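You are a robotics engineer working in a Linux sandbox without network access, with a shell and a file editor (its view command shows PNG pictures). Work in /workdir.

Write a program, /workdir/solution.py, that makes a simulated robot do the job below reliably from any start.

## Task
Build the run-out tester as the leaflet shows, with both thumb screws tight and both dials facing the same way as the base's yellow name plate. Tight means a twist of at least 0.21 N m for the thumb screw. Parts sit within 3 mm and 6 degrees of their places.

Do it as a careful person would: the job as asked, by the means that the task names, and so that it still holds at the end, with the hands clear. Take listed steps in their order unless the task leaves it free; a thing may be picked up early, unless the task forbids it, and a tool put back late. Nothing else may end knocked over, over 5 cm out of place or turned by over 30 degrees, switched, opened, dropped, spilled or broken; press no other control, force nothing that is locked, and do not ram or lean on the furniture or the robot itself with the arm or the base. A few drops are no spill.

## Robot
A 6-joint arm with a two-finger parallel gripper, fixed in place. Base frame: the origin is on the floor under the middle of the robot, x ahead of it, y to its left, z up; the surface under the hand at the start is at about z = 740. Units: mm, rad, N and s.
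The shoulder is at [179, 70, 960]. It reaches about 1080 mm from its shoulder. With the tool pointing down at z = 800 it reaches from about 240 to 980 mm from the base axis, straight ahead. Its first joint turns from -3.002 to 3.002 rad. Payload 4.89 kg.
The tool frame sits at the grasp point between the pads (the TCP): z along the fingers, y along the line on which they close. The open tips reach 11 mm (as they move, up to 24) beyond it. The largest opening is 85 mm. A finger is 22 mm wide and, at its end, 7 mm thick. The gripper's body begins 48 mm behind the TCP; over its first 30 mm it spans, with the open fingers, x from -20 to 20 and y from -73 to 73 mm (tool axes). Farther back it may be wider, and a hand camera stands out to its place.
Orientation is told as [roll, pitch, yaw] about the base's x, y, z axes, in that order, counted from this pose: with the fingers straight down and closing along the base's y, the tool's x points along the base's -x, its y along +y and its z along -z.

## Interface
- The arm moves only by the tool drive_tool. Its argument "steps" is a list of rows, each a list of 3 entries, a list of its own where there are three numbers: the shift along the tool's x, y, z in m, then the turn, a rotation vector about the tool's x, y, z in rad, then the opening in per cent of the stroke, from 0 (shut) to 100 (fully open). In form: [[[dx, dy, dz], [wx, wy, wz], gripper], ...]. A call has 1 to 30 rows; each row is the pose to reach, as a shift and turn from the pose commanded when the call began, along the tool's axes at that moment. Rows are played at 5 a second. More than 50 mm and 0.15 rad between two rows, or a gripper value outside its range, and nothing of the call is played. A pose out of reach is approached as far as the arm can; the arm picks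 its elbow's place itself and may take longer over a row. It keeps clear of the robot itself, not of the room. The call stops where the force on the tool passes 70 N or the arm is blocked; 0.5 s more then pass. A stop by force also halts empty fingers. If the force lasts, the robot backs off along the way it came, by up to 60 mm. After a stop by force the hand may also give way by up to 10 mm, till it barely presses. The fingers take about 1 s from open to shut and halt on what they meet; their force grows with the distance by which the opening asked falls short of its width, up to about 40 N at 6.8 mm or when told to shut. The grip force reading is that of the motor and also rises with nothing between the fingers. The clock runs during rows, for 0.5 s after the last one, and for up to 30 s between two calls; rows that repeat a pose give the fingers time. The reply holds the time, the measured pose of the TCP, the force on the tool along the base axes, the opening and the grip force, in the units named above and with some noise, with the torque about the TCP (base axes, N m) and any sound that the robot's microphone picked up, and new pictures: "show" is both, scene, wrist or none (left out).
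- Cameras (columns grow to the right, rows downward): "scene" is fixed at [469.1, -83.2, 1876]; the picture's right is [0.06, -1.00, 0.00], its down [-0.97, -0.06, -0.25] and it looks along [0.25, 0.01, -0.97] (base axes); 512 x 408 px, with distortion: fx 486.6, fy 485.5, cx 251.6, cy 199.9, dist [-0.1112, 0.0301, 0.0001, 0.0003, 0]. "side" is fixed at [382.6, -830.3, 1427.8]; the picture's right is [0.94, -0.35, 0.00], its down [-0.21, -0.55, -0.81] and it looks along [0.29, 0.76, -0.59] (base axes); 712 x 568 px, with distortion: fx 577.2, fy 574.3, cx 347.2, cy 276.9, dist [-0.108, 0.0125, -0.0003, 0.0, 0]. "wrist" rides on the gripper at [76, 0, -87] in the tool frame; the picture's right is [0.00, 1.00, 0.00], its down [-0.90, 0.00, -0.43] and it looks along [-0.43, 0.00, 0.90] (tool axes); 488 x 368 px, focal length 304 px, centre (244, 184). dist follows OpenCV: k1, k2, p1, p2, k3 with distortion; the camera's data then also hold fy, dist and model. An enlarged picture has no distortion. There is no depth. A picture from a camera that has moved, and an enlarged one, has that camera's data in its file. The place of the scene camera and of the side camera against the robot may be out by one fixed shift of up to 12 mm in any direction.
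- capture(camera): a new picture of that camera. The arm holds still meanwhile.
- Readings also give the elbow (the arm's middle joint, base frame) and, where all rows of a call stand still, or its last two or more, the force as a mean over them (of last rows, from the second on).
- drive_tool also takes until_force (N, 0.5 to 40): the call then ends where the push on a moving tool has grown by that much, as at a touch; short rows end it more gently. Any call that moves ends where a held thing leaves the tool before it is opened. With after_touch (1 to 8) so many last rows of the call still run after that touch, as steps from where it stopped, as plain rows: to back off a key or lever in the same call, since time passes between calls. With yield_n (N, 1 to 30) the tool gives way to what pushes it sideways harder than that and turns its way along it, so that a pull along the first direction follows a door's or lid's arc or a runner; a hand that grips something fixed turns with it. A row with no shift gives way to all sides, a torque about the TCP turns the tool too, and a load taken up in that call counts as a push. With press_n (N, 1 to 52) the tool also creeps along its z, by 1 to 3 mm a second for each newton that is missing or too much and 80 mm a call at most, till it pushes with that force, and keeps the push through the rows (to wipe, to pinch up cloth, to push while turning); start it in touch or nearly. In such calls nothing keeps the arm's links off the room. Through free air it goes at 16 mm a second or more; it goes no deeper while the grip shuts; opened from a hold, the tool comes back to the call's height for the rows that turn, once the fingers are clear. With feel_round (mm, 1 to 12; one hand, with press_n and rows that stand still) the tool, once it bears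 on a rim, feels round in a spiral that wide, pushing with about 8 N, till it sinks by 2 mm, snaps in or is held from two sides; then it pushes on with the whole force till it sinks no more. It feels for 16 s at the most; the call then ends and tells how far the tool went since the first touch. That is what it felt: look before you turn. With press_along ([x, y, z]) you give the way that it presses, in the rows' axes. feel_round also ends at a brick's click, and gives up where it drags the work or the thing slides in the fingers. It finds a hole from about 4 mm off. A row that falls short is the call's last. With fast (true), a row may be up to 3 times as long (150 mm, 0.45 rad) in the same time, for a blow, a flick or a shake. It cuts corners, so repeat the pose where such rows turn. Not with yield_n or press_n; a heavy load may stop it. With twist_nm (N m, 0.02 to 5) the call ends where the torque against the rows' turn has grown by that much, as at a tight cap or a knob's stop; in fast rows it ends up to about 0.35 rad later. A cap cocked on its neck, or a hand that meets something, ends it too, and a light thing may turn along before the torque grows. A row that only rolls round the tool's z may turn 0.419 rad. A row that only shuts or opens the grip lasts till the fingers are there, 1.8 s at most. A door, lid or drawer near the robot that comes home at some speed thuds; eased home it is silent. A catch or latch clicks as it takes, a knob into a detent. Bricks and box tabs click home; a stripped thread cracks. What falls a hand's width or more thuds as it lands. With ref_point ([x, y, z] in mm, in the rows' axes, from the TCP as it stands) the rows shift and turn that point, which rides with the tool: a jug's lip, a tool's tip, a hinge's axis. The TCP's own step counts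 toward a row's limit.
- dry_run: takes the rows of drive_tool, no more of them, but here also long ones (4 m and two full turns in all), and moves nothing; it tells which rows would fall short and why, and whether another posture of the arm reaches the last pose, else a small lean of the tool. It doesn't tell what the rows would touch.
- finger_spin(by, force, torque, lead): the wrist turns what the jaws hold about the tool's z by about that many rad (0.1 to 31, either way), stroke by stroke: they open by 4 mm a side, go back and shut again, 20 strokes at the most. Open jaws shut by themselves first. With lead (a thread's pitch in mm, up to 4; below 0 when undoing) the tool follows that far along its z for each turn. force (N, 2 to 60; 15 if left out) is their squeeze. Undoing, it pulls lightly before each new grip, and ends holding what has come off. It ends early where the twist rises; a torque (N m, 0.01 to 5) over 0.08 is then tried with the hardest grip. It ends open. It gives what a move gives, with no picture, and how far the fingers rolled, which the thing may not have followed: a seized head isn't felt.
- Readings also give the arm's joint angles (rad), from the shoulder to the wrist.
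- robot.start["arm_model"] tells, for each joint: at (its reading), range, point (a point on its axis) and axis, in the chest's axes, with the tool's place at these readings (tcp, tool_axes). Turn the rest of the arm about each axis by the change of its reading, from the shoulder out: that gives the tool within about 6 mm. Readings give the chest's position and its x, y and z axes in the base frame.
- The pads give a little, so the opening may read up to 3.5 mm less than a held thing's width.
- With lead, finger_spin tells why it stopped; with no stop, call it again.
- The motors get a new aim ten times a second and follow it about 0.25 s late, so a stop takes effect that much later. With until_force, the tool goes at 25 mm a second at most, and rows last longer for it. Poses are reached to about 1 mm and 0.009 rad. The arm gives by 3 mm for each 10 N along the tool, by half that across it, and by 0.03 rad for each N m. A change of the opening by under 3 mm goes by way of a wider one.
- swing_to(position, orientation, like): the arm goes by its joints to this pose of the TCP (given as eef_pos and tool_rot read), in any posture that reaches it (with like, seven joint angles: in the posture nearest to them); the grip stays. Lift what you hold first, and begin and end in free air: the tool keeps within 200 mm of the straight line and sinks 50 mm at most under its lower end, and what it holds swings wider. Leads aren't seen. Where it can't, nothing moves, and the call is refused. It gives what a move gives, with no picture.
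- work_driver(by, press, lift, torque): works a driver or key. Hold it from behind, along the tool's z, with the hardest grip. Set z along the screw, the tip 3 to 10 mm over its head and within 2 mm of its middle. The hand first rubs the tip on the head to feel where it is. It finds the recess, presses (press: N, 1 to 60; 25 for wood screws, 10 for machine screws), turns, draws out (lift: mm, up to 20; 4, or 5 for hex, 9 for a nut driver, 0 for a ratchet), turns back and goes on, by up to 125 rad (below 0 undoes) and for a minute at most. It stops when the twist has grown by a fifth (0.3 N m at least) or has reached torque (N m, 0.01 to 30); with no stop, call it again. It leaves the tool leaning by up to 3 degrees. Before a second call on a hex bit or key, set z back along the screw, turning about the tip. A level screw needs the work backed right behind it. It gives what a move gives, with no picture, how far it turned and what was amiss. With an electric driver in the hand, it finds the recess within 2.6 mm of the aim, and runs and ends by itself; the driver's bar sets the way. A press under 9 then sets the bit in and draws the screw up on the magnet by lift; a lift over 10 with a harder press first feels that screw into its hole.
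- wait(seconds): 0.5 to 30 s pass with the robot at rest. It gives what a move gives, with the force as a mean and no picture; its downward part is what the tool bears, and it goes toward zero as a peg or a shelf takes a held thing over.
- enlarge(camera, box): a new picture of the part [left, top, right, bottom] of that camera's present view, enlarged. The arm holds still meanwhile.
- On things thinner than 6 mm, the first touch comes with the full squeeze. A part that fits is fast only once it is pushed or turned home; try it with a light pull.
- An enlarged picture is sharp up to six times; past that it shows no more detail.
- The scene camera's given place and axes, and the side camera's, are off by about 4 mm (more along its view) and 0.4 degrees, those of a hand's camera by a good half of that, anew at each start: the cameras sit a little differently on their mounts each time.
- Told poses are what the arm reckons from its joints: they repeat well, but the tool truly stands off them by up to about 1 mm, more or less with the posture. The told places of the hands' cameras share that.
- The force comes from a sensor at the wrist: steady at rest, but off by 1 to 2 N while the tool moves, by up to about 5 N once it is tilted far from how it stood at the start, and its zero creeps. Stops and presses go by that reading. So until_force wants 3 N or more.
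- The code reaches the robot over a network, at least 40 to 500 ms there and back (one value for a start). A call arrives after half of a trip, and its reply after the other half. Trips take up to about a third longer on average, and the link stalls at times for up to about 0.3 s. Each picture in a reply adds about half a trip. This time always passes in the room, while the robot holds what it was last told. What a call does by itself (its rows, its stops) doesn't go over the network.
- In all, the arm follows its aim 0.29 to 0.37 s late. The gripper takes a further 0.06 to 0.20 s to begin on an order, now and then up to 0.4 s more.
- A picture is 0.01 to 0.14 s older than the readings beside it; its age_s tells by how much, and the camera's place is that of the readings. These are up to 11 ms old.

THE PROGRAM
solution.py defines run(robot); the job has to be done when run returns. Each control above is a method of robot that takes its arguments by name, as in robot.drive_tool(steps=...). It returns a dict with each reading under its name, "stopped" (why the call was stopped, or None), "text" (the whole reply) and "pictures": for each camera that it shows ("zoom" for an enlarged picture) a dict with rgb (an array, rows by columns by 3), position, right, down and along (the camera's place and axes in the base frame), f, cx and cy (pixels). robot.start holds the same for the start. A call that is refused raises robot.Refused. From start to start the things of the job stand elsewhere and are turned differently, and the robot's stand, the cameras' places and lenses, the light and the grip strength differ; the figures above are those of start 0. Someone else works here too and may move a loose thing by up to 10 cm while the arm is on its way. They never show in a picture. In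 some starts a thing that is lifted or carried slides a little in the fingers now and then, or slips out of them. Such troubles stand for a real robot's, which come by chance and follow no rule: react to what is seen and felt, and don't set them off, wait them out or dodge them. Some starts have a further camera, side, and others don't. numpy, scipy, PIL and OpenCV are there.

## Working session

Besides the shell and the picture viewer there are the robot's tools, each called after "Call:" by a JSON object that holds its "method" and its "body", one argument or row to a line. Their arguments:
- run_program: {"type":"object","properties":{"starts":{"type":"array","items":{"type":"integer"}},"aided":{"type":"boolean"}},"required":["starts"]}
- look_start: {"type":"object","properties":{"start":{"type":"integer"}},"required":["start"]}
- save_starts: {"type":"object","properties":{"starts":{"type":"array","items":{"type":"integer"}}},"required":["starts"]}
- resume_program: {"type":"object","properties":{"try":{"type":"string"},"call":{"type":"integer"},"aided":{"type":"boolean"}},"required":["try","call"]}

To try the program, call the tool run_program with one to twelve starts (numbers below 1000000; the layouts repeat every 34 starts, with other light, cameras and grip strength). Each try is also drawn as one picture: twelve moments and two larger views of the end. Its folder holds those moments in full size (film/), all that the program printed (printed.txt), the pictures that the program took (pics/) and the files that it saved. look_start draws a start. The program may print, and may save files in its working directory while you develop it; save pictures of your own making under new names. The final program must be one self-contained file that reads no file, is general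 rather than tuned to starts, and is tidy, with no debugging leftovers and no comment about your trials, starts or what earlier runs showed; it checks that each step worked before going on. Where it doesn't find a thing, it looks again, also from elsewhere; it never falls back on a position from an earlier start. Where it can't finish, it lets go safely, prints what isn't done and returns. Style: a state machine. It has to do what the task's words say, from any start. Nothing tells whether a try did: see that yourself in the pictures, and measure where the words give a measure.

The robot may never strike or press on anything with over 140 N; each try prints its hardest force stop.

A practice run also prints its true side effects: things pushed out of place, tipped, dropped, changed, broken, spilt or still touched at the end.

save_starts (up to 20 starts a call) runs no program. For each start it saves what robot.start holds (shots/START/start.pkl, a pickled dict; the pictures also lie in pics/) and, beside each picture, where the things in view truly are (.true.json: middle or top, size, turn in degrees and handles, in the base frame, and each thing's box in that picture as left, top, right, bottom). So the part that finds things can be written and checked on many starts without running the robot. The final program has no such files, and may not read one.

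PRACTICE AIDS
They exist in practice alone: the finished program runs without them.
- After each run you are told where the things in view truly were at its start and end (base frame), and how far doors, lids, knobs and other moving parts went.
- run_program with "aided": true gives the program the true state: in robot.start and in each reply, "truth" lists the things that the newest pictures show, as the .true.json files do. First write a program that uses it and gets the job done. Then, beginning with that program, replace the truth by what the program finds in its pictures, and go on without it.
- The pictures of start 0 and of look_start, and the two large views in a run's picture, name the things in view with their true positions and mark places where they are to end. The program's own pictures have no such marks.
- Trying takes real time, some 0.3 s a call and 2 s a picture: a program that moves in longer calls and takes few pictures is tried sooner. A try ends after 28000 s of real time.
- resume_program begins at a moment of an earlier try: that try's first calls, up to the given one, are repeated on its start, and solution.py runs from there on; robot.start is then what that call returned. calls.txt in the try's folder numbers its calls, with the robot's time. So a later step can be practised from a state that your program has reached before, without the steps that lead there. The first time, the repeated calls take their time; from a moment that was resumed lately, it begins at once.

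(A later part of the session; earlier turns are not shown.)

```bash
cd /workdir && cat src/a_head.py src/b_shapes.py
```

```text
"""Builds the run-out tester of the leaflet.

The scene camera maps the table. The hand camera, calibrated on the base, then
measures each part on the table, in the fingers and in its seat by fitting the
edges of its model. Grasps and paths are chosen with a model of arm and hand.
Lengths are in mm, angles in rad, and poses are 4 x 4 matrices.
"""
from dataclasses import dataclass, replace
from functools import cached_property, lru_cache
from itertools import product

import cv2
import numpy as np
from scipy.spatial import cKDTree
from scipy.spatial.transform import Rotation

# ---------------------------------------------------------------- geometry

EX, EY, EZ = np.eye(3)
DEG = np.pi / 180


def pose(p=(0, 0, 0), R=np.eye(3)):
    T = np.eye(4)
    T[:3, :3], T[:3, 3] = R, p
    return T


def rot(vector):
    return Rotation.from_rotvec(vector).as_matrix()


def rotvec(R):
    return Rotation.from_matrix(R).as_rotvec()


def turn(vector):
    return pose(R=rot(vector))


def inv(T):
    return pose(-T[:3, :3].T @ T[:3, 3], T[:3, :3].T)


def apply(T, points):
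    return np.asarray(points, float) @ T[:3, :3].T + T[:3, 3]


def unit(v):
    return v / np.maximum(np.linalg.norm(v, axis=-1, keepdims=True), 1e-9)


def norm(v):
    return np.linalg.norm(v, axis=-1)


def heading(angle):
    return np.array([np.cos(angle), np.sin(angle), 0.0])


def azimuth(v):
    return np.arctan2(v[1], v[0])


def angle_between(a, b):
    return np.arctan2(norm(np.cross(a, b)), np.dot(a, b))


def align(a, b):
    """The least rotation that takes direction a to direction b."""
    axis = np.cross(a, b)
    if norm(axis) < 1e-9:
        axis = np.cross(a, EX if abs(a[0]) < 0.9 else EY)
    return rot(unit(axis) * angle_between(a, b))


def turned_about(T, centre, R):
    return pose(centre + R @ (T[:3, 3] - centre), R @ T[:3, :3])


def shifted(T, by):
    return pose(T[:3, 3] + by, T[:3, :3])


def between(A, B, share):
    """The pose at that share of the straight way from A to B."""
    R = A[:3, :3] @ rot(share * rotvec(A[:3, :3].T @ B[:3, :3]))
    return pose(A[:3, 3] + share * (B[:3, 3] - A[:3, 3]), R)


def gap(A, B):
    """Distance and angle from one pose to another."""
    return norm(A[:3, 3] - B[:3, 3]), norm(rotvec(A[:3, :3].T @ B[:3, :3]))


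def spaced(a, b, step):
    """Evenly spaced values from a to b, no more than step apart."""
    a, b = np.asarray(a, float), np.asarray(b, float)
    return np.linspace(a, b, int(np.ceil(np.linalg.norm(b - a) / step)) + 1)


# ---------------------------------------------------------------- shapes
# An edge sample is a row: point, tangent and the normals of its two faces.

def ring(centre, radius, normals, step):
    """Edge samples of a level circle; its normals are given as (outward, up)."""
    count = max(12, int(2 * np.pi * radius / step))
    a = np.arange(count) * 2 * np.pi / count
    out = np.c_[np.cos(a), np.sin(a), 0 * a]
    return np.hstack([centre + radius * out, np.cross(EZ, out)] + [out * r + EZ * z for r, z in normals])


def line(a, b, normals, step):
    a, b = np.asarray(a, float), np.asarray(b, float)
    count = max(2, int(norm(b - a) / step))
    points = a + np.outer((np.arange(count) + 0.5) / count, b - a)
    return np.hstack([points, np.tile(np.concatenate([unit(b - a), *normals]), (count, 1))])


def placed(edges, T):
    return (edges.reshape(-1, 4, 3) @ T[:3, :3].T).reshape(-1, 12) + np.r_[T[:3, 3], np.zeros(9)]


class Turned:
    """A solid of revolution about z; its outline (r, z) runs out, up and in again."""

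    def __init__(self, outline, at=np.eye(4), step=1.5):
        self.outline, self.at, self.step = np.array(outline, float), at, step
        r, z = self.outline.T
        top = np.argmax(z) + 1
        self.heights, self.radii = z[:top] + 1e-6 * np.arange(top), r[:top]
        self.bore = r.min()
        d = unit(np.roll(self.outline, -1, 0) - self.outline)
        self.normals = np.c_[d[:, 1], -d[:, 0]]
        self.creases = np.vstack([ring(z[i] * EZ, r[i], self.normals[[i - 1, i]], step)
                                  for i in range(len(r)) if r[i] > 0 and abs(d[i] @ d[i - 1]) < 0.95])
        self.walls = [(r[i], z[i], z[i + 1]) for i in range(top - 1)
                      if abs(r[i] - r[i + 1]) < 0.01 and z[i + 1] - z[i] > 2.5]
        self.hulls = [np.vstack([ring(z[k] * EZ, r[k], [], 4.0)[:, :3] for k in (i, i + 1)])
                      for i in range(top - 1) if z[i + 1] > z[i]]

    def edges(self, eye):
        rows, far = [self.creases], np.hypot(eye[0], eye[1])
        for r, low, high in self.walls:
            for side in (-1, 1) if far > r else ():
                rim = r * heading(azimuth(eye) + side * np.arccos(r / far))
                rows.append(line(rim + low * EZ, rim + high * EZ, [unit(eye - rim)] * 2, self.step * 0.7))
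        return np.vstack(rows)

    def inside(self, p, grow):
        r, z = np.hypot(p[..., 0], p[..., 1]), p[..., 2]
        reach = np.interp(z, self.heights, self.radii)
        if grow > 0:
            reach = np.max([np.interp(z + d, self.heights, self.radii) for d in (-grow, 0, grow)], 0)
        return ((z > self.heights[0] - grow) & (z < self.heights[-1] + grow) & (r < reach + grow)
                & ((r > self.bore - grow) | (self.bore == 0)))

    def skin(self, step):
        """Points all over the outside, with their normals."""
        rows = []
        for a, b, n in zip(self.outline, self.outline[1:], self.normals):
            rows += [ring(z * EZ, r, [n], step) for r, z in spaced(a, b, step) if r > 0]
        return np.vstack(rows)[:, [0, 1, 2, 6, 7, 8]]


class Block:
    """A box on its foot, with holes (x, y, radius, chamfer) from the top and a bevel or a notch along x."""

    def __init__(self, size, holes=(), bevel=0.0, notch=0.0, at=np.eye(4), step=3.0):
        self.size, self.holes, self.notch, self.at = np.array(size, float), holes, notch, at
        a, b, h = size[0] / 2, size[1] / 2, size[2]
        rows = []
        for s, t in product((-1, 1), (-1, 1)):
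            corner, inset = np.array([s * a, t * b, 0]), bevel * np.array([s, t, 0])
            x_mid, y_mid = corner * [0, 1, 0], corner * [1, 0, 0]
            top, shoulder, dip = h * EZ, (h - bevel) * EZ, t * notch * EY
            rows += [line(corner, x_mid, [t * EY, -EZ], step), line(corner, y_mid, [s * EX, -EZ], step),
                     line(corner + shoulder, x_mid + shoulder, [t * EY, EZ], step),
                     line(corner + shoulder, y_mid + shoulder + dip, [s * EX, EZ], step),
                     line(corner, corner + shoulder, [s * EX, t * EY], step)]
            if bevel:
                rows += [line(corner - inset + top, (corner - inset) * way + top, [EZ, EZ], step) for way in (EX, EY)]
            if notch:
                rows += [line(y_mid + top + dip, y_mid + top - notch * EZ, [s * EX, unit(EZ - t * EY)], step),
                         line(y_mid + top + dip, top + dip, [EZ, unit(EZ - t * EY)], step)]
        if notch:
            rows.append(line([-a, 0, h - notch], [a, 0, h - notch], [unit(EZ + EY), unit(EZ - EY)], step))
        for x, y, r, chamfer in holes:
            rows.append(ring([x, y, h], r + chamfer, [(0, 1), (0, 1)], 1.5))
            if chamfer:
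                rows.append(ring([x, y, h - chamfer], r, [(-0.7, 0.7), (-0.7, 0.7)], 1.5))
        self.creases = np.vstack(rows)
        self.hulls = [np.array(list(product((-a, a), (-b, b), (0, h))))]

    def edges(self, eye):
        return self.creases

    def inside(self, p, grow):
        x, y, z = np.moveaxis(p, -1, 0)
        roof = self.size[2] - np.clip(self.notch - abs(y), 0, None)
        within = (abs(x) < self.size[0] / 2 + grow) & (abs(y) < self.size[1] / 2 + grow) & (z > -grow) & (z < roof + grow)
        for a, b, r, chamfer in self.holes:
            within &= np.hypot(x - a, y - b) > r + np.clip(z - self.size[2] + chamfer, 0, None) - grow
        return within

    def skin(self, step):
        """Points all over the outside, with their normals."""
        low = -self.size * [0.5, 0.5, 0]
        high = low + self.size
        grid = np.array(list(product(*(spaced(a, b, step) for a, b in zip(low, high)))))
        normals = np.isclose(grid, high) * 1.0 - np.isclose(grid, low)
        return np.c_[grid, unit(normals)][normals.any(1) & self.inside(grid, 0.01)]


class Shape:
    """The model of a thing. For a part, z is up as it is built in and the origin is at its foot.

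    marks are edges drawn on it, and painted tells which of its points have its colour.
    """

    def __init__(self, name, colour, solids, marks=None, painted=None, spacing=3.0):
        self.name, self.colour, self.solids, self.marks = name, colour, solids, marks
        self.round = len(solids) == 1 and isinstance(solids[0], Turned)
        skins = [(s.at, s.skin(spacing)) for s in solids]
        self.points = np.vstack([apply(T, k[:, :3]) for T, k in skins])
        self.normals = np.vstack([k[:, 3:] @ T[:3, :3].T for T, k in skins])
        self.painted = painted(self.points) if painted else np.ones(len(self.points), bool)
        self.low, self.high = self.points.min(0), self.points.max(0)
        self.middle = (self.low + self.high) / 2
        self.radius = norm(self.points - self.middle).max()

    def inside(self, p, grow=-0.25):
        within = np.all((p > self.low - 0.5 - grow) & (p < self.high + 0.5 + grow), -1)
        q = p[within]
        within[within] = np.any([s.inside(apply(inv(s.at), q), grow) for s in self.solids], 0)
        return within

    def hulls(self, T):
        return [apply(T @ s.at, points) for s in self.solids for points in s.hulls]

    def edges(self, eye):
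        """Points and tangents of the edges that face an eye, all in the shape's own frame."""
        rows = [] if self.marks is None else [self.marks]
        for s in self.solids:
            rows.append(placed(s.edges(apply(inv(s.at), eye)), s.at))
        e = np.vstack(rows)
        sight = unit(eye - e[:, :3])
        facing = np.maximum((sight * e[:, 6:9]).sum(1), (sight * e[:, 9:]).sum(1)) > 0.05
        return e[facing, :3], e[facing, 3:6]


def rod(radius, length, chamfer):
    r, c = radius, chamfer
    return [(0, 0), (r - c, 0), (r, c), (r, length - c), (r - c, length), (0, length)]


BASE_TOP, SOCKET_DEPTH = 27.0, 6.0
DOWEL_HOLES = [(x, y) for x in (-66, 66) for y in (20, -20)]
STOP_X, PILLAR_X, BUSH_X = -97.0, 132.0, 38.0
DIAL_CENTRE = 70.0
DIAL_FACE = pose([0, 0, DIAL_CENTRE], rot(90 * DEG * EX))
LEAFLET_SHEET = turn(-60 * DEG * EY)
FLAT = [(0, 1), (0, 1)]

BASE = Shape("tester base", "slate", [Block(
    (320, 100, BASE_TOP), [(x, y, 6.3, 1.0) for x, y in DOWEL_HOLES + [(STOP_X, 0)]]
    + [(x, 0, 13.3, 1.0) for x in (-PILLAR_X, PILLAR_X)], bevel=1.2, step=6.0)],
    np.vstack([ring([x, 0, BASE_TOP - SOCKET_DEPTH], 4.3, FLAT, 1.5) for x in (-PILLAR_X, PILLAR_X)]))
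BRIDGE = Shape("bridge", "blue", [Block(
    (296, 29.6, 12), [(0, 0, 5.5, 1.0)] + [(x, 0, 7.5, 1.0) for x in (-BUSH_X, BUSH_X)]
    + [(x, 0, 8.0, 1.0) for x in (-PILLAR_X, PILLAR_X)], step=4.0)])
VEE = Shape("vee block", "black", [Block((24, 62, 34), [(0, y, 6.55, 1.0) for y in (-20, 20)], notch=10, step=2.0)])
DOWEL = Shape("dowel", "steel", [Turned(rod(6, 32, 1.5), step=1.2)])
BAR = Shape("test bar", "steel", [Turned(rod(6, 176, 1.0), step=1.5)])
STOP = Shape("end stop", "brass", [Turned([(0, 0), (4.5, 0), (6, 1.5), (6, 14), (8, 14), (8, 57), (7, 58), (0, 58)])])
PILLAR = Shape("pillar", "steel", [Turned(
    [(4.5, 0), (11.5, 0), (13, 1.5), (13, 64.5), (12.5, 65), (7.5, 65), (7.5, 71.5), (6, 73), (5.3, 73), (4.5, 72.2)])])
COLLAR = Shape("collar", "red", [Turned(
    [(4.5, 0), (6.7, 0), (7.5, 0.8), (7.5, 3), (12.3, 3), (13, 3.7), (13, 12.3), (12.3, 13), (5.7, 13), (4.5, 11.8)])])
BUSH = Shape("bush", "brass", [Turned(
    [(4.2, 0), (6, 0), (7, 1), (7, 11), (10, 11), (10, 19.3), (9.3, 20), (5.45, 20), (4.2, 18.75)])])
PIN = Shape("orange pin", "orange", [Turned(
    [(0, 0), (3.8, 0), (5, 1.2), (5, 36), (10, 36), (10, 56), (8, 58), (0, 58)])], painted=lambda p: p[:, 2] > 36)
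SCREW = Shape("thumb screw", "black", [Turned(
    [(0, 0), (3, 0), (4, 1), (4, 96), (9, 96), (9, 100), (13.3, 100), (14.8, 101.5), (14.8, 114.5), (13.3, 116), (0, 116)])],
    painted=lambda p: p[:, 2] > 96)
DIAL = Shape("dial", "white", [
    Turned([(0, 0), (1, 0), (2, 1.2), (2, 20), (3.2, 20), (4, 20.8), (4, 42), (7, 42), (7, 48), (0, 48)]),
    Turned([(0, -7.5), (23.5, -7.5), (23.5, 4), (25, 4), (25, 9), (24, 10), (0, 10)], DIAL_FACE),
    Turned([(0, 0), (3.5, 0), (3.5, 9), (0, 9)], pose([0, 0, DIAL_CENTRE + 23]))],
    placed(ring([0, 0, 10], 22.5, FLAT, 1.5), DIAL_FACE),
    painted=lambda p: (p[:, 1] < -9.9) & (np.hypot(p[:, 0], p[:, 2] - DIAL_CENTRE) < 21))

SCREW_RACK = Shape("screw rack", "white", [Block((230, 60, 52), [(x, 0, 4.3, 0.6) for x in (-80, -27, 27, 91)], step=5.0)])
PIN_RACK = Shape("pin rack", "white", [Block(
    (176, 88, 28), [(x, 24, 6.3, 0.7) for x in (-70, -23, 23, 70)] + [(x, -22.5, 5.4, 0.8) for x in (-40, 40)], step=5.0)])
CRADLE = Shape("cradle", "wood", [Block((140, 32, 5))] + [Block((12, 32, 13), at=pose([x, 0, 0])) for x in (-60, 60)]
               + [Block((12, 9, 5), at=pose([x, y, 13]), step=2.5) for x, y in product((-60, 60), (-11.5, 11.5))])
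LEAFLET = Shape("leaflet", "paper", [Block((297, 420, 3), step=7.0, at=LEAFLET_SHEET @ pose([148.5, 0, 0]))], placed(np.vstack(
    [line([x, -201.5, 3], [x, 201.5, 3], [EZ, EZ], 7.0) for x in np.linspace(6.5, 267, 4)]
    + [line([6.5, y, 3], [267, y, 3], [EZ, EZ], 7.0) for y in np.linspace(-201.5, 201.5, 5)]), LEAFLET_SHEET), spacing=7.0)
NAME_PLATE = np.array(list(product((-26, 26), (-52, -28), (8, BASE_TOP))))


@dataclass(eq=False)
class Thing:
    shape: Shape
    T: np.ndarray
    built: bool = False

    @property
    def middle(self):
        return apply(self.T, self.shape.middle)

    @property
    def points(self):
        return apply(self.T, self.shape.points)
```

```bash
cd /workdir && cat src/e_arm.py src/f_plan.py
```

```text
# ---------------------------------------------------------------- the arm

UPPER_ARM, FOREARM, SIDESTEP, WRIST, HAND = 425.0, 392.0, 134.0, 100.0, 242.0
JOINT_LOW, JOINT_HIGH = np.array([(-2.9, 2.9), (-1.55, 1.85), (0.22, 2.7), (-1.05, 4.65), (0.35, 2.8), (-2.97, 2.97)]).T
TOOL_DOWN = np.diag([-1.0, 1.0, -1.0])
STROKE = 85.0
ROW_SHIFT, ROW_TURN = 42.0, 0.11
GIVE = 0.33


def dot(a, b):
    return (a * b).sum(-1)


def plane_axes(q1):
    """Outward along the arm's plane, and across it."""
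    c, s = np.cos(q1), np.sin(q1)
    return np.stack([c, s, 0 * c], -1), np.stack([-s, c, 0 * c], -1)


class Linkage:
    """The arm's kinematics with the elbow up, for one pose or posture or for many."""

    def __init__(self, shoulder):
        self.shoulder = shoulder

    def joints(self, T):
        """The joint angles for a tool pose; not a number where it is out of reach."""
        x, z = T[..., :3, 0], T[..., :3, 2]
        w = T[..., :3, 3] - HAND * z - self.shoulder
        with np.errstate(invalid="ignore"):
            far = np.hypot(w[..., 0], w[..., 1])
            q1 = np.arctan2(w[..., 1], w[..., 0]) - np.arcsin(SIDESTEP / np.where(far > 200, far, np.nan))
            out, across = plane_axes(q1)
            link = unit(np.cross(z, across))
            ahead, up = dot(w - WRIST * link, out), (w - WRIST * link)[..., 2]
            q3 = np.arccos((ahead ** 2 + up ** 2 - UPPER_ARM ** 2 - FOREARM ** 2) / (2 * UPPER_ARM * FOREARM))
            q2 = np.arctan2(ahead, up) - np.arctan2(FOREARM * np.sin(q3), UPPER_ARM + FOREARM * np.cos(q3))
            q4 = q2 + q3 + np.arctan2(link[..., 2], dot(link, out))
            q = np.stack([q1, q2, q3, q4, np.arccos(dot(z, across)), np.arctan2(dot(np.cross(x, link), z), -dot(link, x))], -1)
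            return np.where(np.all((q > JOINT_LOW) & (q < JOINT_HIGH), -1, keepdims=True), q, np.nan)

    def chain(self, q):
        """The tool's pose, and points along the forearm and the wrist."""
        out, across = plane_axes(q[..., 0])
        q2, q3, q4, q5, q6 = (q[..., i, None] for i in range(1, 6))
        elbow = self.shoulder + UPPER_ARM * (np.sin(q2) * out + np.cos(q2) * EZ)
        wrist = elbow + FOREARM * (np.sin(q2 + q3) * out + np.cos(q2 + q3) * EZ)
        link = np.cos(q2 + q3 - q4) * out - np.sin(q2 + q3 - q4) * EZ
        centre = wrist + SIDESTEP * across + WRIST * link
        z = np.cos(q5) * across - np.sin(q5) * np.cross(link, across)
        x = -np.cos(q6) * link - np.sin(q6) * np.cross(z, link)
        T = np.zeros((*q.shape[:-1], 4, 4))
        T[..., :3, :], T[..., 3, 3] = np.stack([x, np.cross(z, x), z, centre + HAND * z], -1), 1
        points = [wrist + share * (elbow - wrist) for share in np.linspace(0, 1, 8)]
        points += [wrist + side * across for side in (-10, 45, 90, 145)]
        points += [centre + along * link for along in (-50, 12)] + [centre + along * z for along in (-12, 45, 80)]
        return T, np.stack(points, -2)


def tip_reach(width):
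    """How far the fingertips stand out beyond the TCP at an opening."""
    return np.sqrt(57.5 ** 2 - (width / 2 - 5.7) ** 2) - 33


def hand_boxes(width):
    """Boxes (low and high corner) round the half of the hand with positive y; the first two are the finger."""
    y, tip = width / 2, tip_reach(width)
    return np.array([[(-11, y, tip - 20), (11, y + 7.5, tip)], [(-11.5, y, tip - 38), (11.5, y + 14, tip - 20)],
                     [(-14, y + 2, tip - 57), (14, y + 31, tip - 33)], [(-20, y + 3, -50), (20, y + 31, tip - 40)],
                     [(-20, 0, -95), (20, 73, -48)], [(-38, 0, -160), (38, 40, -80)], [(-65, 0, -135), (82, 22, -100)],
                     [(61, 0, -120), (103, 20, -79)]])


@lru_cache(64)
def hand_shape(width):
    """The fingers as a thing that hides others from the hand camera."""
    knuckle = [(-20, 8, -65), (20, width / 2 + 8, tip_reach(width) - 45)]
    boxes = np.vstack([hand_boxes(width)[:5], [knuckle]]) + [[-0.8, -0.3, 0], [0.8, 1, 0.8]]
    return Shape("hand", "black", [Block(high - low, step=20, at=pose([0, side * (low[1] + high[1]) / 2, low[2]]))
                                   for (low, high), side in product(boxes, (-1, 1))], spacing=20.0)


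class Arm:
    """Moves the tool to poses in the base frame and keeps the latest readings."""

    def __init__(self, robot):
        self.robot, start = robot, robot.start
        self.linkage = Linkage(np.add(start["chest position"], start["arm_model"]["point"][0]))
        self.read(start)
        self.goal, self.opening, self.in_step = self.T, self.width, True
        self.lens = view_of(start["pictures"]["wrist"])
        self.mount = inv(self.T) @ self.lens.T

    def read(self, reply):
        self.T = pose(reply["eef_pos"], Rotation.from_euler("xyz", reply["tool_rot"]).as_matrix() @ TOOL_DOWN)
        self.q = np.delete(reply["joint angles"], 2)
        self.width, self.force = reply["width"], np.array(reply["contact_force"])
        self.stopped, self.text = reply["stopped"], reply["text"]

    def drive(self, poses, rest=1, **options):
        """Plays poses as rows. Tells whether all were played."""
        poses = [*poses, *[poses[-1]] * rest]
        while poses:
            steps = [inv(self.goal) @ T for T in poses[:30]]
            count = max(1, np.argmax([norm(rotvec(s[:3, :3])) > 2.4 for s in steps] + [True]))
            rows = [[(s[:3, 3] / 1000).tolist(), rotvec(s[:3, :3]).tolist(), float(100 * self.opening / STROKE)]
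                    for s in steps[:count]]
            self.read(self.robot.drive_tool(steps=rows, **options))
            way, self.goal, poses = unit((poses[-1] - self.goal)[:3, 3]), poses[count - 1], poses[count:]
            if self.stopped and "until_force" in options:
                self.goal = shifted(self.goal, way * dot(way, (self.T - self.goal)[:3, 3]))
            elif self.stopped:
                self.goal = self.T
            if self.stopped:
                self.in_step = False
                return False
        return True

    def settle(self):
        """Brings the pose that the rows count from in line with the readings; for use in free air."""
        self.goal, self.in_step = between(self.goal, self.T, 0.5 if self.in_step else 1.0), True

    def line(self, T, step=25.0, **options):
        """Moves the tool straight to a pose."""
        distance, angle = gap(self.goal, T)
        count = int(max(distance / step, angle / ROW_TURN)) + 1
        return self.drive([between(self.goal, T, (i + 1) / count) for i in range(count)], **options)

    def rise(self, height):
        """Lifts the tool straight up, slowly at first."""
        heights = [h for h in (2, 5, 9, 15, 24, *range(36, int(height), 15)) if h < height] + [height]
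        done = self.drive([shifted(self.goal, h * EZ) for h in heights], rest=2)
        self.settle()
        return done

    def press(self, force, **options):
        """Pushes straight down, and eases off again. Returns the tool's pose under the push."""
        self.drive([self.goal], rest=6, press_n=force, press_along=(-self.goal[2, :3]).tolist(), **options)
        pushed, self.in_step = self.T, False
        self.goal = shifted(self.T, -GIVE * self.force[2] * EZ)
        self.line(pushed, 2.0, rest=0)
        return pushed

    def grip(self, opening):
        if abs(opening - self.opening) > 0.5:
            self.opening = float(np.clip(opening, 0, STROKE))
            self.drive([self.goal], rest=0)

    def spin(self, **options):
        self.read(self.robot.finger_spin(**options))
        self.goal, self.opening, self.in_step = self.T, self.width, False

    def photo(self, points=None, margin=12.0):
        """A picture of the hand camera, enlarged round these points if any are given."""
        lens = View(self.lens.rgb, self.T @ self.mount, self.lens.f, self.lens.centre)
        size, corner = lens.size, np.zeros(2)
        if points is not None:
            uv, depth = lens.project(points)
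            room = margin * lens.f / np.median(depth)
            low, high = np.clip(uv.min(0) - room, 0, size), np.clip(uv.max(0) + room, 0, size)
            size = lens.size * np.clip(((high - low) / lens.size).max(), 0.2, 1)
            corner = np.clip((low + high - size) / 2, 0, lens.size - size)
        if size[0] > 0.9 * lens.size[0]:
            picture = self.robot.capture(camera="wrist")["pictures"]["wrist"]
        else:
            picture = self.robot.enlarge(camera="wrist", box=[int(c) for c in (*corner, *(corner + size))])["pictures"]["zoom"]
        hand = hand_shape(round(self.width + 1.5 * (self.opening < self.width - 3)))
        return View(picture["rgb"], lens.T, picture["f"], (picture["cx"], picture["cy"]), [(hand, self.T)])

    def scene_map(self):
        whole = self.robot.capture(camera="scene")["pictures"]["scene"]
        return stitch(whole, [view_of(self.robot.enlarge(camera="scene", box=box)["pictures"]["zoom"])
                              for box in tile_boxes(whole)])


# ---------------------------------------------------------------- choosing grasps and ways

STANDOFF = 55.0
MOST_TILT = 60 * DEG
LINK_RADIUS = 62.0
LEAST_CLEARANCE = 2.2


def on_axis(low, high):
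    return spaced((0, 0, low), (0, 0, high), 1.0)


def on_face(a, b):
    return np.array(list(product(*(spaced(p, q, 2.5) for p, q in zip(a, b)))))


# Where a part can be gripped: the points between the pads, the line of closing, the width, and spots with their costs.
GRIPS = {
    DOWEL: [(on_axis(1.5, 30.5), EY, 12, {(0, 0, 26): 0, (0, 0, 29.5): 0.1})],
    BAR: [(on_axis(1, 175), EY, 12, {(0, 0, 88 + z): abs(z) / 25 for z in (0, -18, 18, -36, 36, -65, 65)})],
    STOP: [(on_axis(14, 57), EY, 16, {(0, 0, 49): 0, (0, 0, 35): 0.3})],
    PILLAR: [(on_axis(1.5, 64.5), EY, 26, {(0, 0, 54): 0, (0, 0, 38): 0.3})],
    COLLAR: [(on_axis(3.7, 12.3), EY, 26, {(0, 0, 9): 0})],
    BUSH: [(on_axis(11, 19.3), EY, 20, {(0, 0, 16): 0})],
    PIN: [(on_axis(36, 56), EY, 20, {(0, 0, 48): 0})],
    SCREW: [(on_axis(101.5, 114.5), EY, 29.6, {(0, 0, 108): 0}), (on_axis(20, 94), EY, 8, {(0, 0, 78): 1.5})],
    VEE: [(on_face((0, -12, 2), (0, 12, 24)), EX, 24, {(0, 0, 20): 0}),
          (on_face((-11, 0, 2), (11, 0, 33)), EY, 62, {(0, 0, 24): 0.5})],
    BRIDGE: [(on_face((-90, 0, 0.5), (90, 0, 11.5)), EY, 29.6, {(x, 0, 7): abs(x) / 15 for x in (0, -20, 20, -45, 45)})],
    DIAL: [(spaced((0, -9, DIAL_CENTRE), (0, 5, DIAL_CENTRE), 1.0), rot(a * DEG * EY) @ EX, 50, {(0, -4, DIAL_CENTRE): abs(a) / 100})
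           for a in (0, -20, 20, -40, 40, -60, 60)]
    + [(on_face((-15, 0, 55), (15, 0, 85)) - 1.25 * EY, EY, 17.5, {(0, -1.25, 78): 0.3})],
}


@lru_cache(None)
def grasps_of(shape):
    """The grasps of a part: the tool's poses in the part's frame, their widths and their costs."""
    spots = np.array(list(product((0, -3, 3, -6, 6, -8, 8), np.arange(2.5, 8, 0.5) if shape is DOWEL else (2.5, 4, 5.5, 7))))
    spots = np.vstack([spots, list(product((0, -3, 3, -6, 6), (9, 12)))])
    poses, widths, costs = [], [], []
    for contact, closing, width, anchors in GRIPS[shape]:
        ideal = min(16, norm(np.ptp(contact, axis=0)))
        for (anchor, extra), sign, angle in product(anchors.items(), (1,) if shape.round else (1, -1), np.arange(0, 360, 7.5)):
            y = sign * closing
            z = rot(angle * DEG * y) @ unit(y * y[2] - EZ)
            R = np.c_[np.cross(y, z), y, z]
            local = (contact[norm(contact - anchor) < 30] - anchor) @ R
            for x, depth in spots:
                inside = np.minimum(11 - abs(local[:, 0] + x), depth - local[:, 2])
                length = norm(np.ptp(local[inside > 0.5], axis=0)) if inside.max() > 2.6 else 0
                if length >= min(4.5, 0.75 * ideal):
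                    poses.append(pose(anchor - R @ [x, 0, tip_reach(width) - depth], R))
                    widths.append(width)
                    costs.append(extra + 3 * max(0, 1 - inside.max() / 8) + 3 * max(0, 1 - length / ideal)
                                 + 0.03 * abs(x) + 0.01 * abs(depth - 9))
    return np.array(poses), np.array(widths), np.array(costs)


def blindness(grasps):
    """The cost of each grasp for hiding the part's foot behind the fingers or putting it out of the hand camera's view."""
    foot = -np.einsum("gji,gj->gi", grasps[:, :3, :3], grasps[:, :3, 3])
    angle = np.arctan2(76 - foot[:, 0], foot[:, 2] + 87) / DEG
    return np.clip((angle - 33) / 8, 0, 1) * np.clip(norm(foot) - 25, 0, None) / 12 + 0.2 * np.clip(3 - angle, 0, None)


def twins(shape, T):
    """The poses in which a part looks as it does in this one."""
    if shape.round:
        level = unit(np.cross(EZ, T[:3, 2])) if abs(T[2, 2]) < 0.9 else T[:3, 1]
        T = T @ turn(np.arctan2(-level @ T[:3, 0], level @ T[:3, 1]) * EZ)
    poses = [T @ turn(a * DEG * EZ) for a in range(0, 360, 10 if shape.round else 180 if shape in (VEE, BRIDGE) else 360)]
    if shape in (DOWEL, BAR):
        poses += [P @ pose(2 * shape.middle, UPTURNED) for P in poses]
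    return np.array(poses)


def same_place(shape, A, B):
    return cKDTree(apply(A, shape.points)).query(apply(B, shape.points))[0].max() < 4


def box_distances(points, boxes):
    """For each point, the distance to the nearest box."""
    outside = np.maximum(np.maximum(boxes[:, None, 0] - points, points - boxes[:, None, 1]), 0)
    return np.sqrt(np.einsum("ijk,ijk->ij", outside, outside).min(0))


def hand_distances(points, T, width):
    local = (points - T[:3, 3]) @ T[:3, :3]
    local[:, 1] = abs(local[:, 1])
    return box_distances(local, hand_boxes(width))


def hand_lowest(T, width, boxes=slice(None)):
    """The height of the hand's lowest corner, for one pose or many."""
    b = hand_boxes(width)[boxes]
    up = T[..., 2, :3] * np.where((T[..., 2, 1:2] > 0) & (EY > 0), -1, 1)
    return T[..., 2, 3] + (up @ b.mean(1).T - abs(up) @ (b[:, 1] - b[:, 0]).T / 2).min(-1)


class Room:
    """The things on the table as points to keep clear of."""

    def __init__(self, linkage, things):
        self.linkage, self.things = linkage, things
        self.points = np.vstack([np.zeros((1, 3))] + [t.points for t in things])
        self.owners = np.concatenate([[0]] + [np.full(len(t.shape.points), i + 1) for i, t in enumerate(things)])
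        self.coarse = np.unique(np.floor(self.points / 7), axis=0, return_index=True)[1]
        self.tree = cKDTree(self.points[self.coarse])

    def link_clearance(self, links):
        """How far the arm's links are from all things. The forearm needs extra room over the table."""
        return min(self.tree.query(links)[0].min(), links[:12, 2].min() - TABLE_Z - 45, links[:, 2].min() - TABLE_Z) - LINK_RADIUS

    def clearance(self, q, width, held=None):
        """How far arm, hand and held thing (shape, pose in the tool) are from all things, and how high the lowest of them is."""
        T, links = self.linkage.chain(q)
        near = self.tree.data[self.tree.query_ball_point(T[:3, 3], 230)]
        clear, low = hand_distances(near, T, width).min(initial=100), hand_lowest(T, width)
        if held:
            points = apply(T @ held[1], held[0].points[::7])
            clear, low = min(clear, self.tree.query(points)[0].min()), min(low, points[:, 2].min())
        return min(clear, self.link_clearance(links), low - TABLE_Z), low - TABLE_Z

    def raised(self, q, height):
        angle = height / max(norm((self.linkage.chain(q)[0][:3, 3] - self.linkage.shoulder)[:2]), 400)
        return np.clip(q - angle * np.array([0, 1, 0, 1, 0, 0]), JOINT_LOW, JOINT_HIGH)

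    def rows(self, knots):
        """Postures along a way through these, a row apart, with a gentle start and end."""
        fine = np.vstack([knots[:1]] + [spaced(a, b, 0.01)[1:] for a, b in zip(knots, knots[1:])] + [knots[-1:]])
        T = self.linkage.chain(fine)[0]
        turns = np.linalg.norm(np.diff(T[:, :3, :3], axis=0), axis=(1, 2)) / np.sqrt(2)
        way = np.r_[0, np.cumsum(np.maximum(norm(np.diff(T[:, :3, 3], axis=0)) / ROW_SHIFT, turns / ROW_TURN) + 1e-9)]
        speeds = np.minimum(1, 0.35 * np.minimum(*(np.arange(1, int(way[-1]) + 4)[::k] for k in (1, -1))))
        at = np.cumsum(speeds) / speeds.sum() * way[-1]
        return np.stack([np.interp(at, way, joint) for joint in fine.T], 1)

    def route(self, start, end, width, held=None):
        """Tool poses of a way between two postures that rises clear of everything, or None."""
        if not np.isfinite(end).all():
            return None
        ends = [(self.linkage.chain(q)[0][:3, 3], *self.clearance(q, width, held)) for q in (start, end)]
        best, best_poses = -np.inf, None
        for lifts in sorted(product((0, 70, 150, 260), repeat=2), key=sum):
            postures = self.rows([start, self.raised(start, lifts[0]), self.raised(end, lifts[1]), end])
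            poses, slack = self.linkage.chain(postures)[0], 0
            for q, T in zip(postures, poses):
                clear, low = self.clearance(q, width, held)
                wanted = np.min([(30, 100)] + [(c - 3 + 0.25 * d, h - 6 + 0.4 * d)
                                               for p, c, h in ends for d in [norm((T[:3, 3] - p)[:2])]], 0)
                slack = min(slack, clear - wanted[0], (low - wanted[1]) / 3)
                if clear < min(6, ends[0][1] - 1, ends[1][1] - 1) or slack < best:
                    slack = -np.inf
                    break
            if slack > best:
                best, best_poses = slack, poses
            if best >= 0:
                break
        return best_poses

    def viewpoint(self, target, distance, slant, mount, q, width, avoid=None):
        """A tool pose from which the camera sees a point at about that slant, and not along the direction to avoid."""
        sights = [-EZ] + [np.sin(s) * heading(a) - np.cos(s) * EZ
                          for s, a in product(np.arange(10, 51, 10) * DEG, np.arange(0, 360, 20) * DEG)]
        options = []
        for sight in sights:
            eye = target - distance * sight
            along = np.clip((self.tree.data - target) @ -sight, 25, distance)
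            hidden = np.clip(1 - norm(self.tree.data - target + along[:, None] * sight).min() / 22, 0, 1)
            cost = 3 * abs(angle_between(sight, -EZ) - slant) + 5 * hidden
            cost += 0 if avoid is None else 6 * max(0, 35 * DEG - angle_between(sight, avoid))
            poses = np.array([pose(eye, align(EZ, sight) @ rot(a * DEG * EZ)) @ inv(mount) for a in range(0, 360, 20)])
            options += [(cost + 0.2 * norm(p - q) + max(0, 0.9 + T[2, 2]), T, p) for T, p in zip(poses, self.linkage.joints(poses))
                        if np.isfinite(p[0]) and -T[2, 2] > np.cos(MOST_TILT)]
        return next((T for _, T, p in sorted(options, key=lambda o: o[0]) if self.clearance(p, width)[0] > 30), None)


@dataclass
class Stance:
    """The tool's pose and opening where it takes or leaves a part."""
    cost: float
    T: np.ndarray
    opening: float


class Site:
    """A part in a pose, and how well the hand can get at it there with each grasp.

    plays are the openings beyond the part's width, with their costs. The fingers must stay
    over the floor, and the hand must be able to rise by so much. misses are tool poses to keep
    away from, and aimed tells that the camera has to see the part's foot.
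    """

    def __init__(self, room, shape, T, plays, floor=TABLE_Z, rise=STANDOFF, misses=(), aimed=False):
        self.room, self.shape, self.T, self.plays = room, shape, T, plays
        self.grasps, self.widths, _ = grasps_of(shape)
        self.twins, self.stances, self.trials = twins(shape, T), {}, 0
        up = np.einsum("sj,gj->gs", self.twins[:, 2, :3], -self.grasps[:, :3, 2])
        g, s = np.nonzero(up > np.cos(MOST_TILT))
        poses = self.twins[s] @ self.grasps[g]
        over = np.zeros(len(g))
        for width in np.unique(self.widths):
            mine = self.widths[g] == width
            over[mine] = np.min([hand_lowest(poses[mine], w, slice(2)) - floor for w in (width, width + max(plays))]
                                + [hand_lowest(poses[mine], width, slice(2, None)) - TABLE_Z - 6], 0)
        g, s, poses, over = (a[over > 1.0] for a in (g, s, poses, over))
        q, above = room.linkage.joints(poses), room.linkage.joints(poses + pose(rise * EZ) - np.eye(4))
        cost = (1.5 * (np.arccos(np.minimum(up[g, s], 1)) / MOST_TILT) ** 2 + 0.6 * np.clip(3 - over, 0, None)
                + 3 * np.clip(0.5 - np.minimum(q[:, 2], above[:, 2]), 0, None) + 0.04 * q[:, 5] ** 2 + 3 * abs(poses[:, 2, 1]))
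        for miss in misses:
            cost += 3 * ((norm((poses - miss)[:, :3, 3]) < 12) & (abs(poses[:, :3, 1] @ miss[:3, 1]) > 0.93))
        cost += blindness(self.grasps)[g] if aimed else 0
        self.bounds = np.full(up.shape, np.inf)
        self.bounds[g, s] = np.nan_to_num(cost, nan=np.inf)
        self.least = self.bounds.min(1)
        far = norm(room.points - apply(T, shape.middle)) - shape.radius
        keep = far < 45
        keep[room.coarse] |= far[room.coarse] < 170
        self.points, self.owners = room.points[keep], room.owners[keep]
        self.starts = np.unique(self.owners, return_index=True)[1]
        self.allowance = np.clip((far[keep] - 30) / 10, 0, 4) + 3 * np.array([0] + [t.shape is LEAFLET for t in room.things])[self.owners]
        self.own = apply(T, shape.points)

    def crowding(self, T, opening):
        """The cost of the hand's nearness to other things on its way down to a pose."""
        self.trials += 1
        nearest = np.full(len(self.starts), np.inf)
        for rise in (0, 14, 34):
            above = shifted(T, rise * EZ)
            if len(self.starts):
                nearest = np.minimum(nearest, np.minimum.reduceat(hand_distances(self.points, above, opening) - self.allowance, self.starts))
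            if nearest.min(initial=9) < LEAST_CLEARANCE or hand_distances(self.own, above, opening).min() < 1.5:
                return np.inf
        if self.room.link_clearance(self.room.linkage.chain(self.room.linkage.joints(T))[1]) < 6:
            return np.inf
        return 2 * (np.clip((8 - nearest) / 5.5, 0, None) ** 2).sum()

    def stance(self, g):
        """The best way to stand at the part with grasp number g."""
        if g not in self.stances:
            best = Stance(np.inf, None, 0)
            if hand_distances(self.shape.points, self.grasps[g], self.widths[g] + 1.2).min() > 0.2:
                for s, (play, extra) in product(np.argsort(self.bounds[g]), self.plays.items()):
                    if self.bounds[g, s] + extra < best.cost - 0.1:
                        T, opening = self.twins[s] @ self.grasps[g], min(self.widths[g] + play, STROKE)
                        best = min(best, Stance(self.bounds[g, s] + extra + self.crowding(T, opening), T, opening), key=lambda o: o.cost)
            self.stances[g] = best
        return self.stances[g]


TAKING, LEAVING = {16: 0, 10: 0.5, 6: 1.5}, {10: 0, 6: 0.4}


@dataclass
class Move:
    """One grasp that takes a part from one site to another."""
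    cost: float
    grasp: int
    width: float
    take: Stance
    source: np.ndarray
    target: np.ndarray
    aside: bool = False


def best_move(source, target, patience=4000):
    """The cheapest move between two sites that a bounded search finds, or None."""
    own = grasps_of(source.shape)[2]
    bounds, best = own + source.least + target.least, None
    limit = source.trials + target.trials + patience
    order = np.argsort(bounds + np.random.default_rng(0).exponential(0.25, len(bounds)) * (bounds > bounds.min() + 0.3))
    for g in order[np.isfinite(bounds[order])]:
        if source.trials + target.trials > limit:
            break
        if bounds[g] < (best.cost - 0.1 if best else np.inf) and np.isfinite(source.stance(g).cost):
            cost = own[g] + source.stance(g).cost + target.stance(g).cost
            if cost < (best.cost if best else np.inf):
                best = Move(cost, g, source.widths[g], source.stance(g), source.T, target.T)
                limit = min(limit, source.trials + target.trials + patience // 4)
    return best


def staging_poses(room, table, shape, kind):
    """For each turn of a part in one kind of rest, its pose on the handiest spot with room round it."""
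    grid = np.array([(x, y, TABLE_Z) for x, y in product(range(400, 900, 20), range(-560, 500, 20))])
    far = abs(norm((grid - room.linkage.shoulder)[:, :2]) - 560)
    rim = np.vstack([spaced(a, b, 10) for a, b in zip(table, np.roll(table, 1, 0))])
    taken = cKDTree(np.vstack([room.tree.data, rim])[:, :2])
    inside = np.array([cv2.pointPolygonTest(table[:, :2].astype(np.float32), p[:2], False) > 0 for p in grid])
    R, span = RESTS[shape][kind][:2]
    for angle in range(0, span, 30):
        T = resting(shape, rot(angle * DEG * EZ) @ R, (0, 0), TABLE_Z)
        footprint = np.unique(np.rint(apply(T, shape.points)[:, :2] / 20), axis=0) * 20
        space = taken.query(grid[:, None, :2] + footprint)[0].min(1) * inside
        best = np.argmin(np.clip(120 - space, 0, None) + 0.25 * far + 1000 * (space < 40))
        if space[best] >= 40:
            yield shifted(T, grid[best] * [1, 1, 0])


def staging_move(source, target, table):
    """The cheapest move to a free spot from which the target, if there is one, can be reached. Its cost is that of both.

    Failing that, it is a move to a spot where the part is easier to handle.
    """
    room, shape, options = source.room, source.shape, []
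    for kind in range(1 if shape in (SCREW, BAR, BRIDGE, DIAL) else 2):
        for T in staging_poses(room, table, shape, kind):
            site = Site(room, shape, T, LEAVING)
            move = best_move(source, site, 300)
            if move and move.cost + 2 * kind < min((m.cost for m in options), default=np.inf) - 1.5:
                onward = target and best_move(site, target, 300)
                rest = onward.cost if onward else 15 + 3 * angle_between(T[:3, 2], EZ) if target else 0
                options.append(replace(move, aside=True, cost=move.cost + rest + 2 * kind + 1))
    return cheapest(options)


def cheapest(moves):
    return min(filter(None, moves), key=lambda m: m.cost, default=None)
```

Call:
{"method": "resume_program", "body": {
  "try": "runs/010_start3",
  "call": 282,
  "aided": true
}}

```text
start 3: the program ran to its end; ended at 1881 s after 294 calls; force stops 0; side effects: rg dial is still touched; picture: runs/012_start3/film.png
truly, at the start (base frame, mm): tester base middle [695.0, 59.0, 753.0], turned -89.0 degrees; steel dowel middle [883.0, 342.0, 756.0], turned 27.0 degrees; steel dowel middle [832.0, 245.0, 756.0], turned 165.0 degrees; steel dowel middle [804.0, 260.0, 756.0], turned 134.0 degrees; steel dowel middle [716.0, 393.0, 756.0], turned 42.0 degrees; brass end stop middle [700.0, 486.0, 769.0], turned -55.0 degrees; vee block middle [548.0, 219.0, 757.0], turned -12.0 degrees; vee block middle [784.0, 190.0, 757.0], turned -170.0 degrees; test bar middle [501.0, -9.0, 746.0], turned 116.0 degrees; bridge pillar middle [764.0, -202.0, 776.0], turned -114.0 degrees; bridge pillar middle [598.0, 163.0, 776.0], turned -100.0 degrees; tester bridge middle [868.0, 65.0, 746.0], turned -90.0 degrees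; clamp collar middle [815.0, -453.0, 746.0], turned -26.0 degrees; clamp collar middle [692.0, -288.0, 746.0], turned 149.0 degrees; brass stem bush middle [602.0, -433.0, 750.0], turned 94.0 degrees; brass stem bush middle [587.0, -376.0, 750.0], turned 146.0 degrees
truly, at the end (base frame, mm): tester base middle [695.0, 59.0, 753.0], turned -89.0 degrees; steel dowel middle [716.0, -7.0, 769.0], turned 6.0 degrees; steel dowel middle [714.0, 125.0, 769.0], turned 166.0 degrees; steel dowel middle [676.0, -7.0, 769.0], turned 21.0 degrees; steel dowel middle [674.0, 125.0, 769.0], turned 23.0 degrees; brass end stop middle [694.0, 156.0, 782.0], turned 6.0 degrees; vee block middle [695.0, -7.0, 784.0], turned -90.0 degrees; vee block middle [694.0, 125.0, 784.0], turned -90.0 degrees; test bar middle [695.0, 58.0, 799.0], turned 90.0 degrees; bridge pillar middle [697.0, -74.0, 797.0], turned -104.0 degrees; bridge pillar middle [694.0, 190.0, 797.0], turned -51.0 degrees; tester bridge middle [696.0, 58.0, 833.0], turned -89.0 degrees; clamp collar middle [697.0, -74.0, 841.0], turned -75.0 degrees; clamp collar middle [694.0, 191.0, 841.0], turned -104.0 degrees; brass stem bush middle [696.0, 94.0, 843.0], turned 113.0 degrees; brass stem bush middle [696.0, 20.0, 838.0], turned 138.0 degrees
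dial: it does not sit right
dial: it does not sit right
dial: it is not where it was
dial: it does not sit right
dial: it does not go in
dial: it does not go in
Traceback (most recent call last):
  File "solution.py", line 2006, in run
    while state: state = state()
                         ~~~~~^^
  File "solution.py", line 1972, in g
    try: nxt = f(self)
               ~^^^^^^
  File "solution.py", line 1748, in set_aside
    raise Stuck("there is no room to put it down")
<run_path>.Stuck: there is no room to put it down
```

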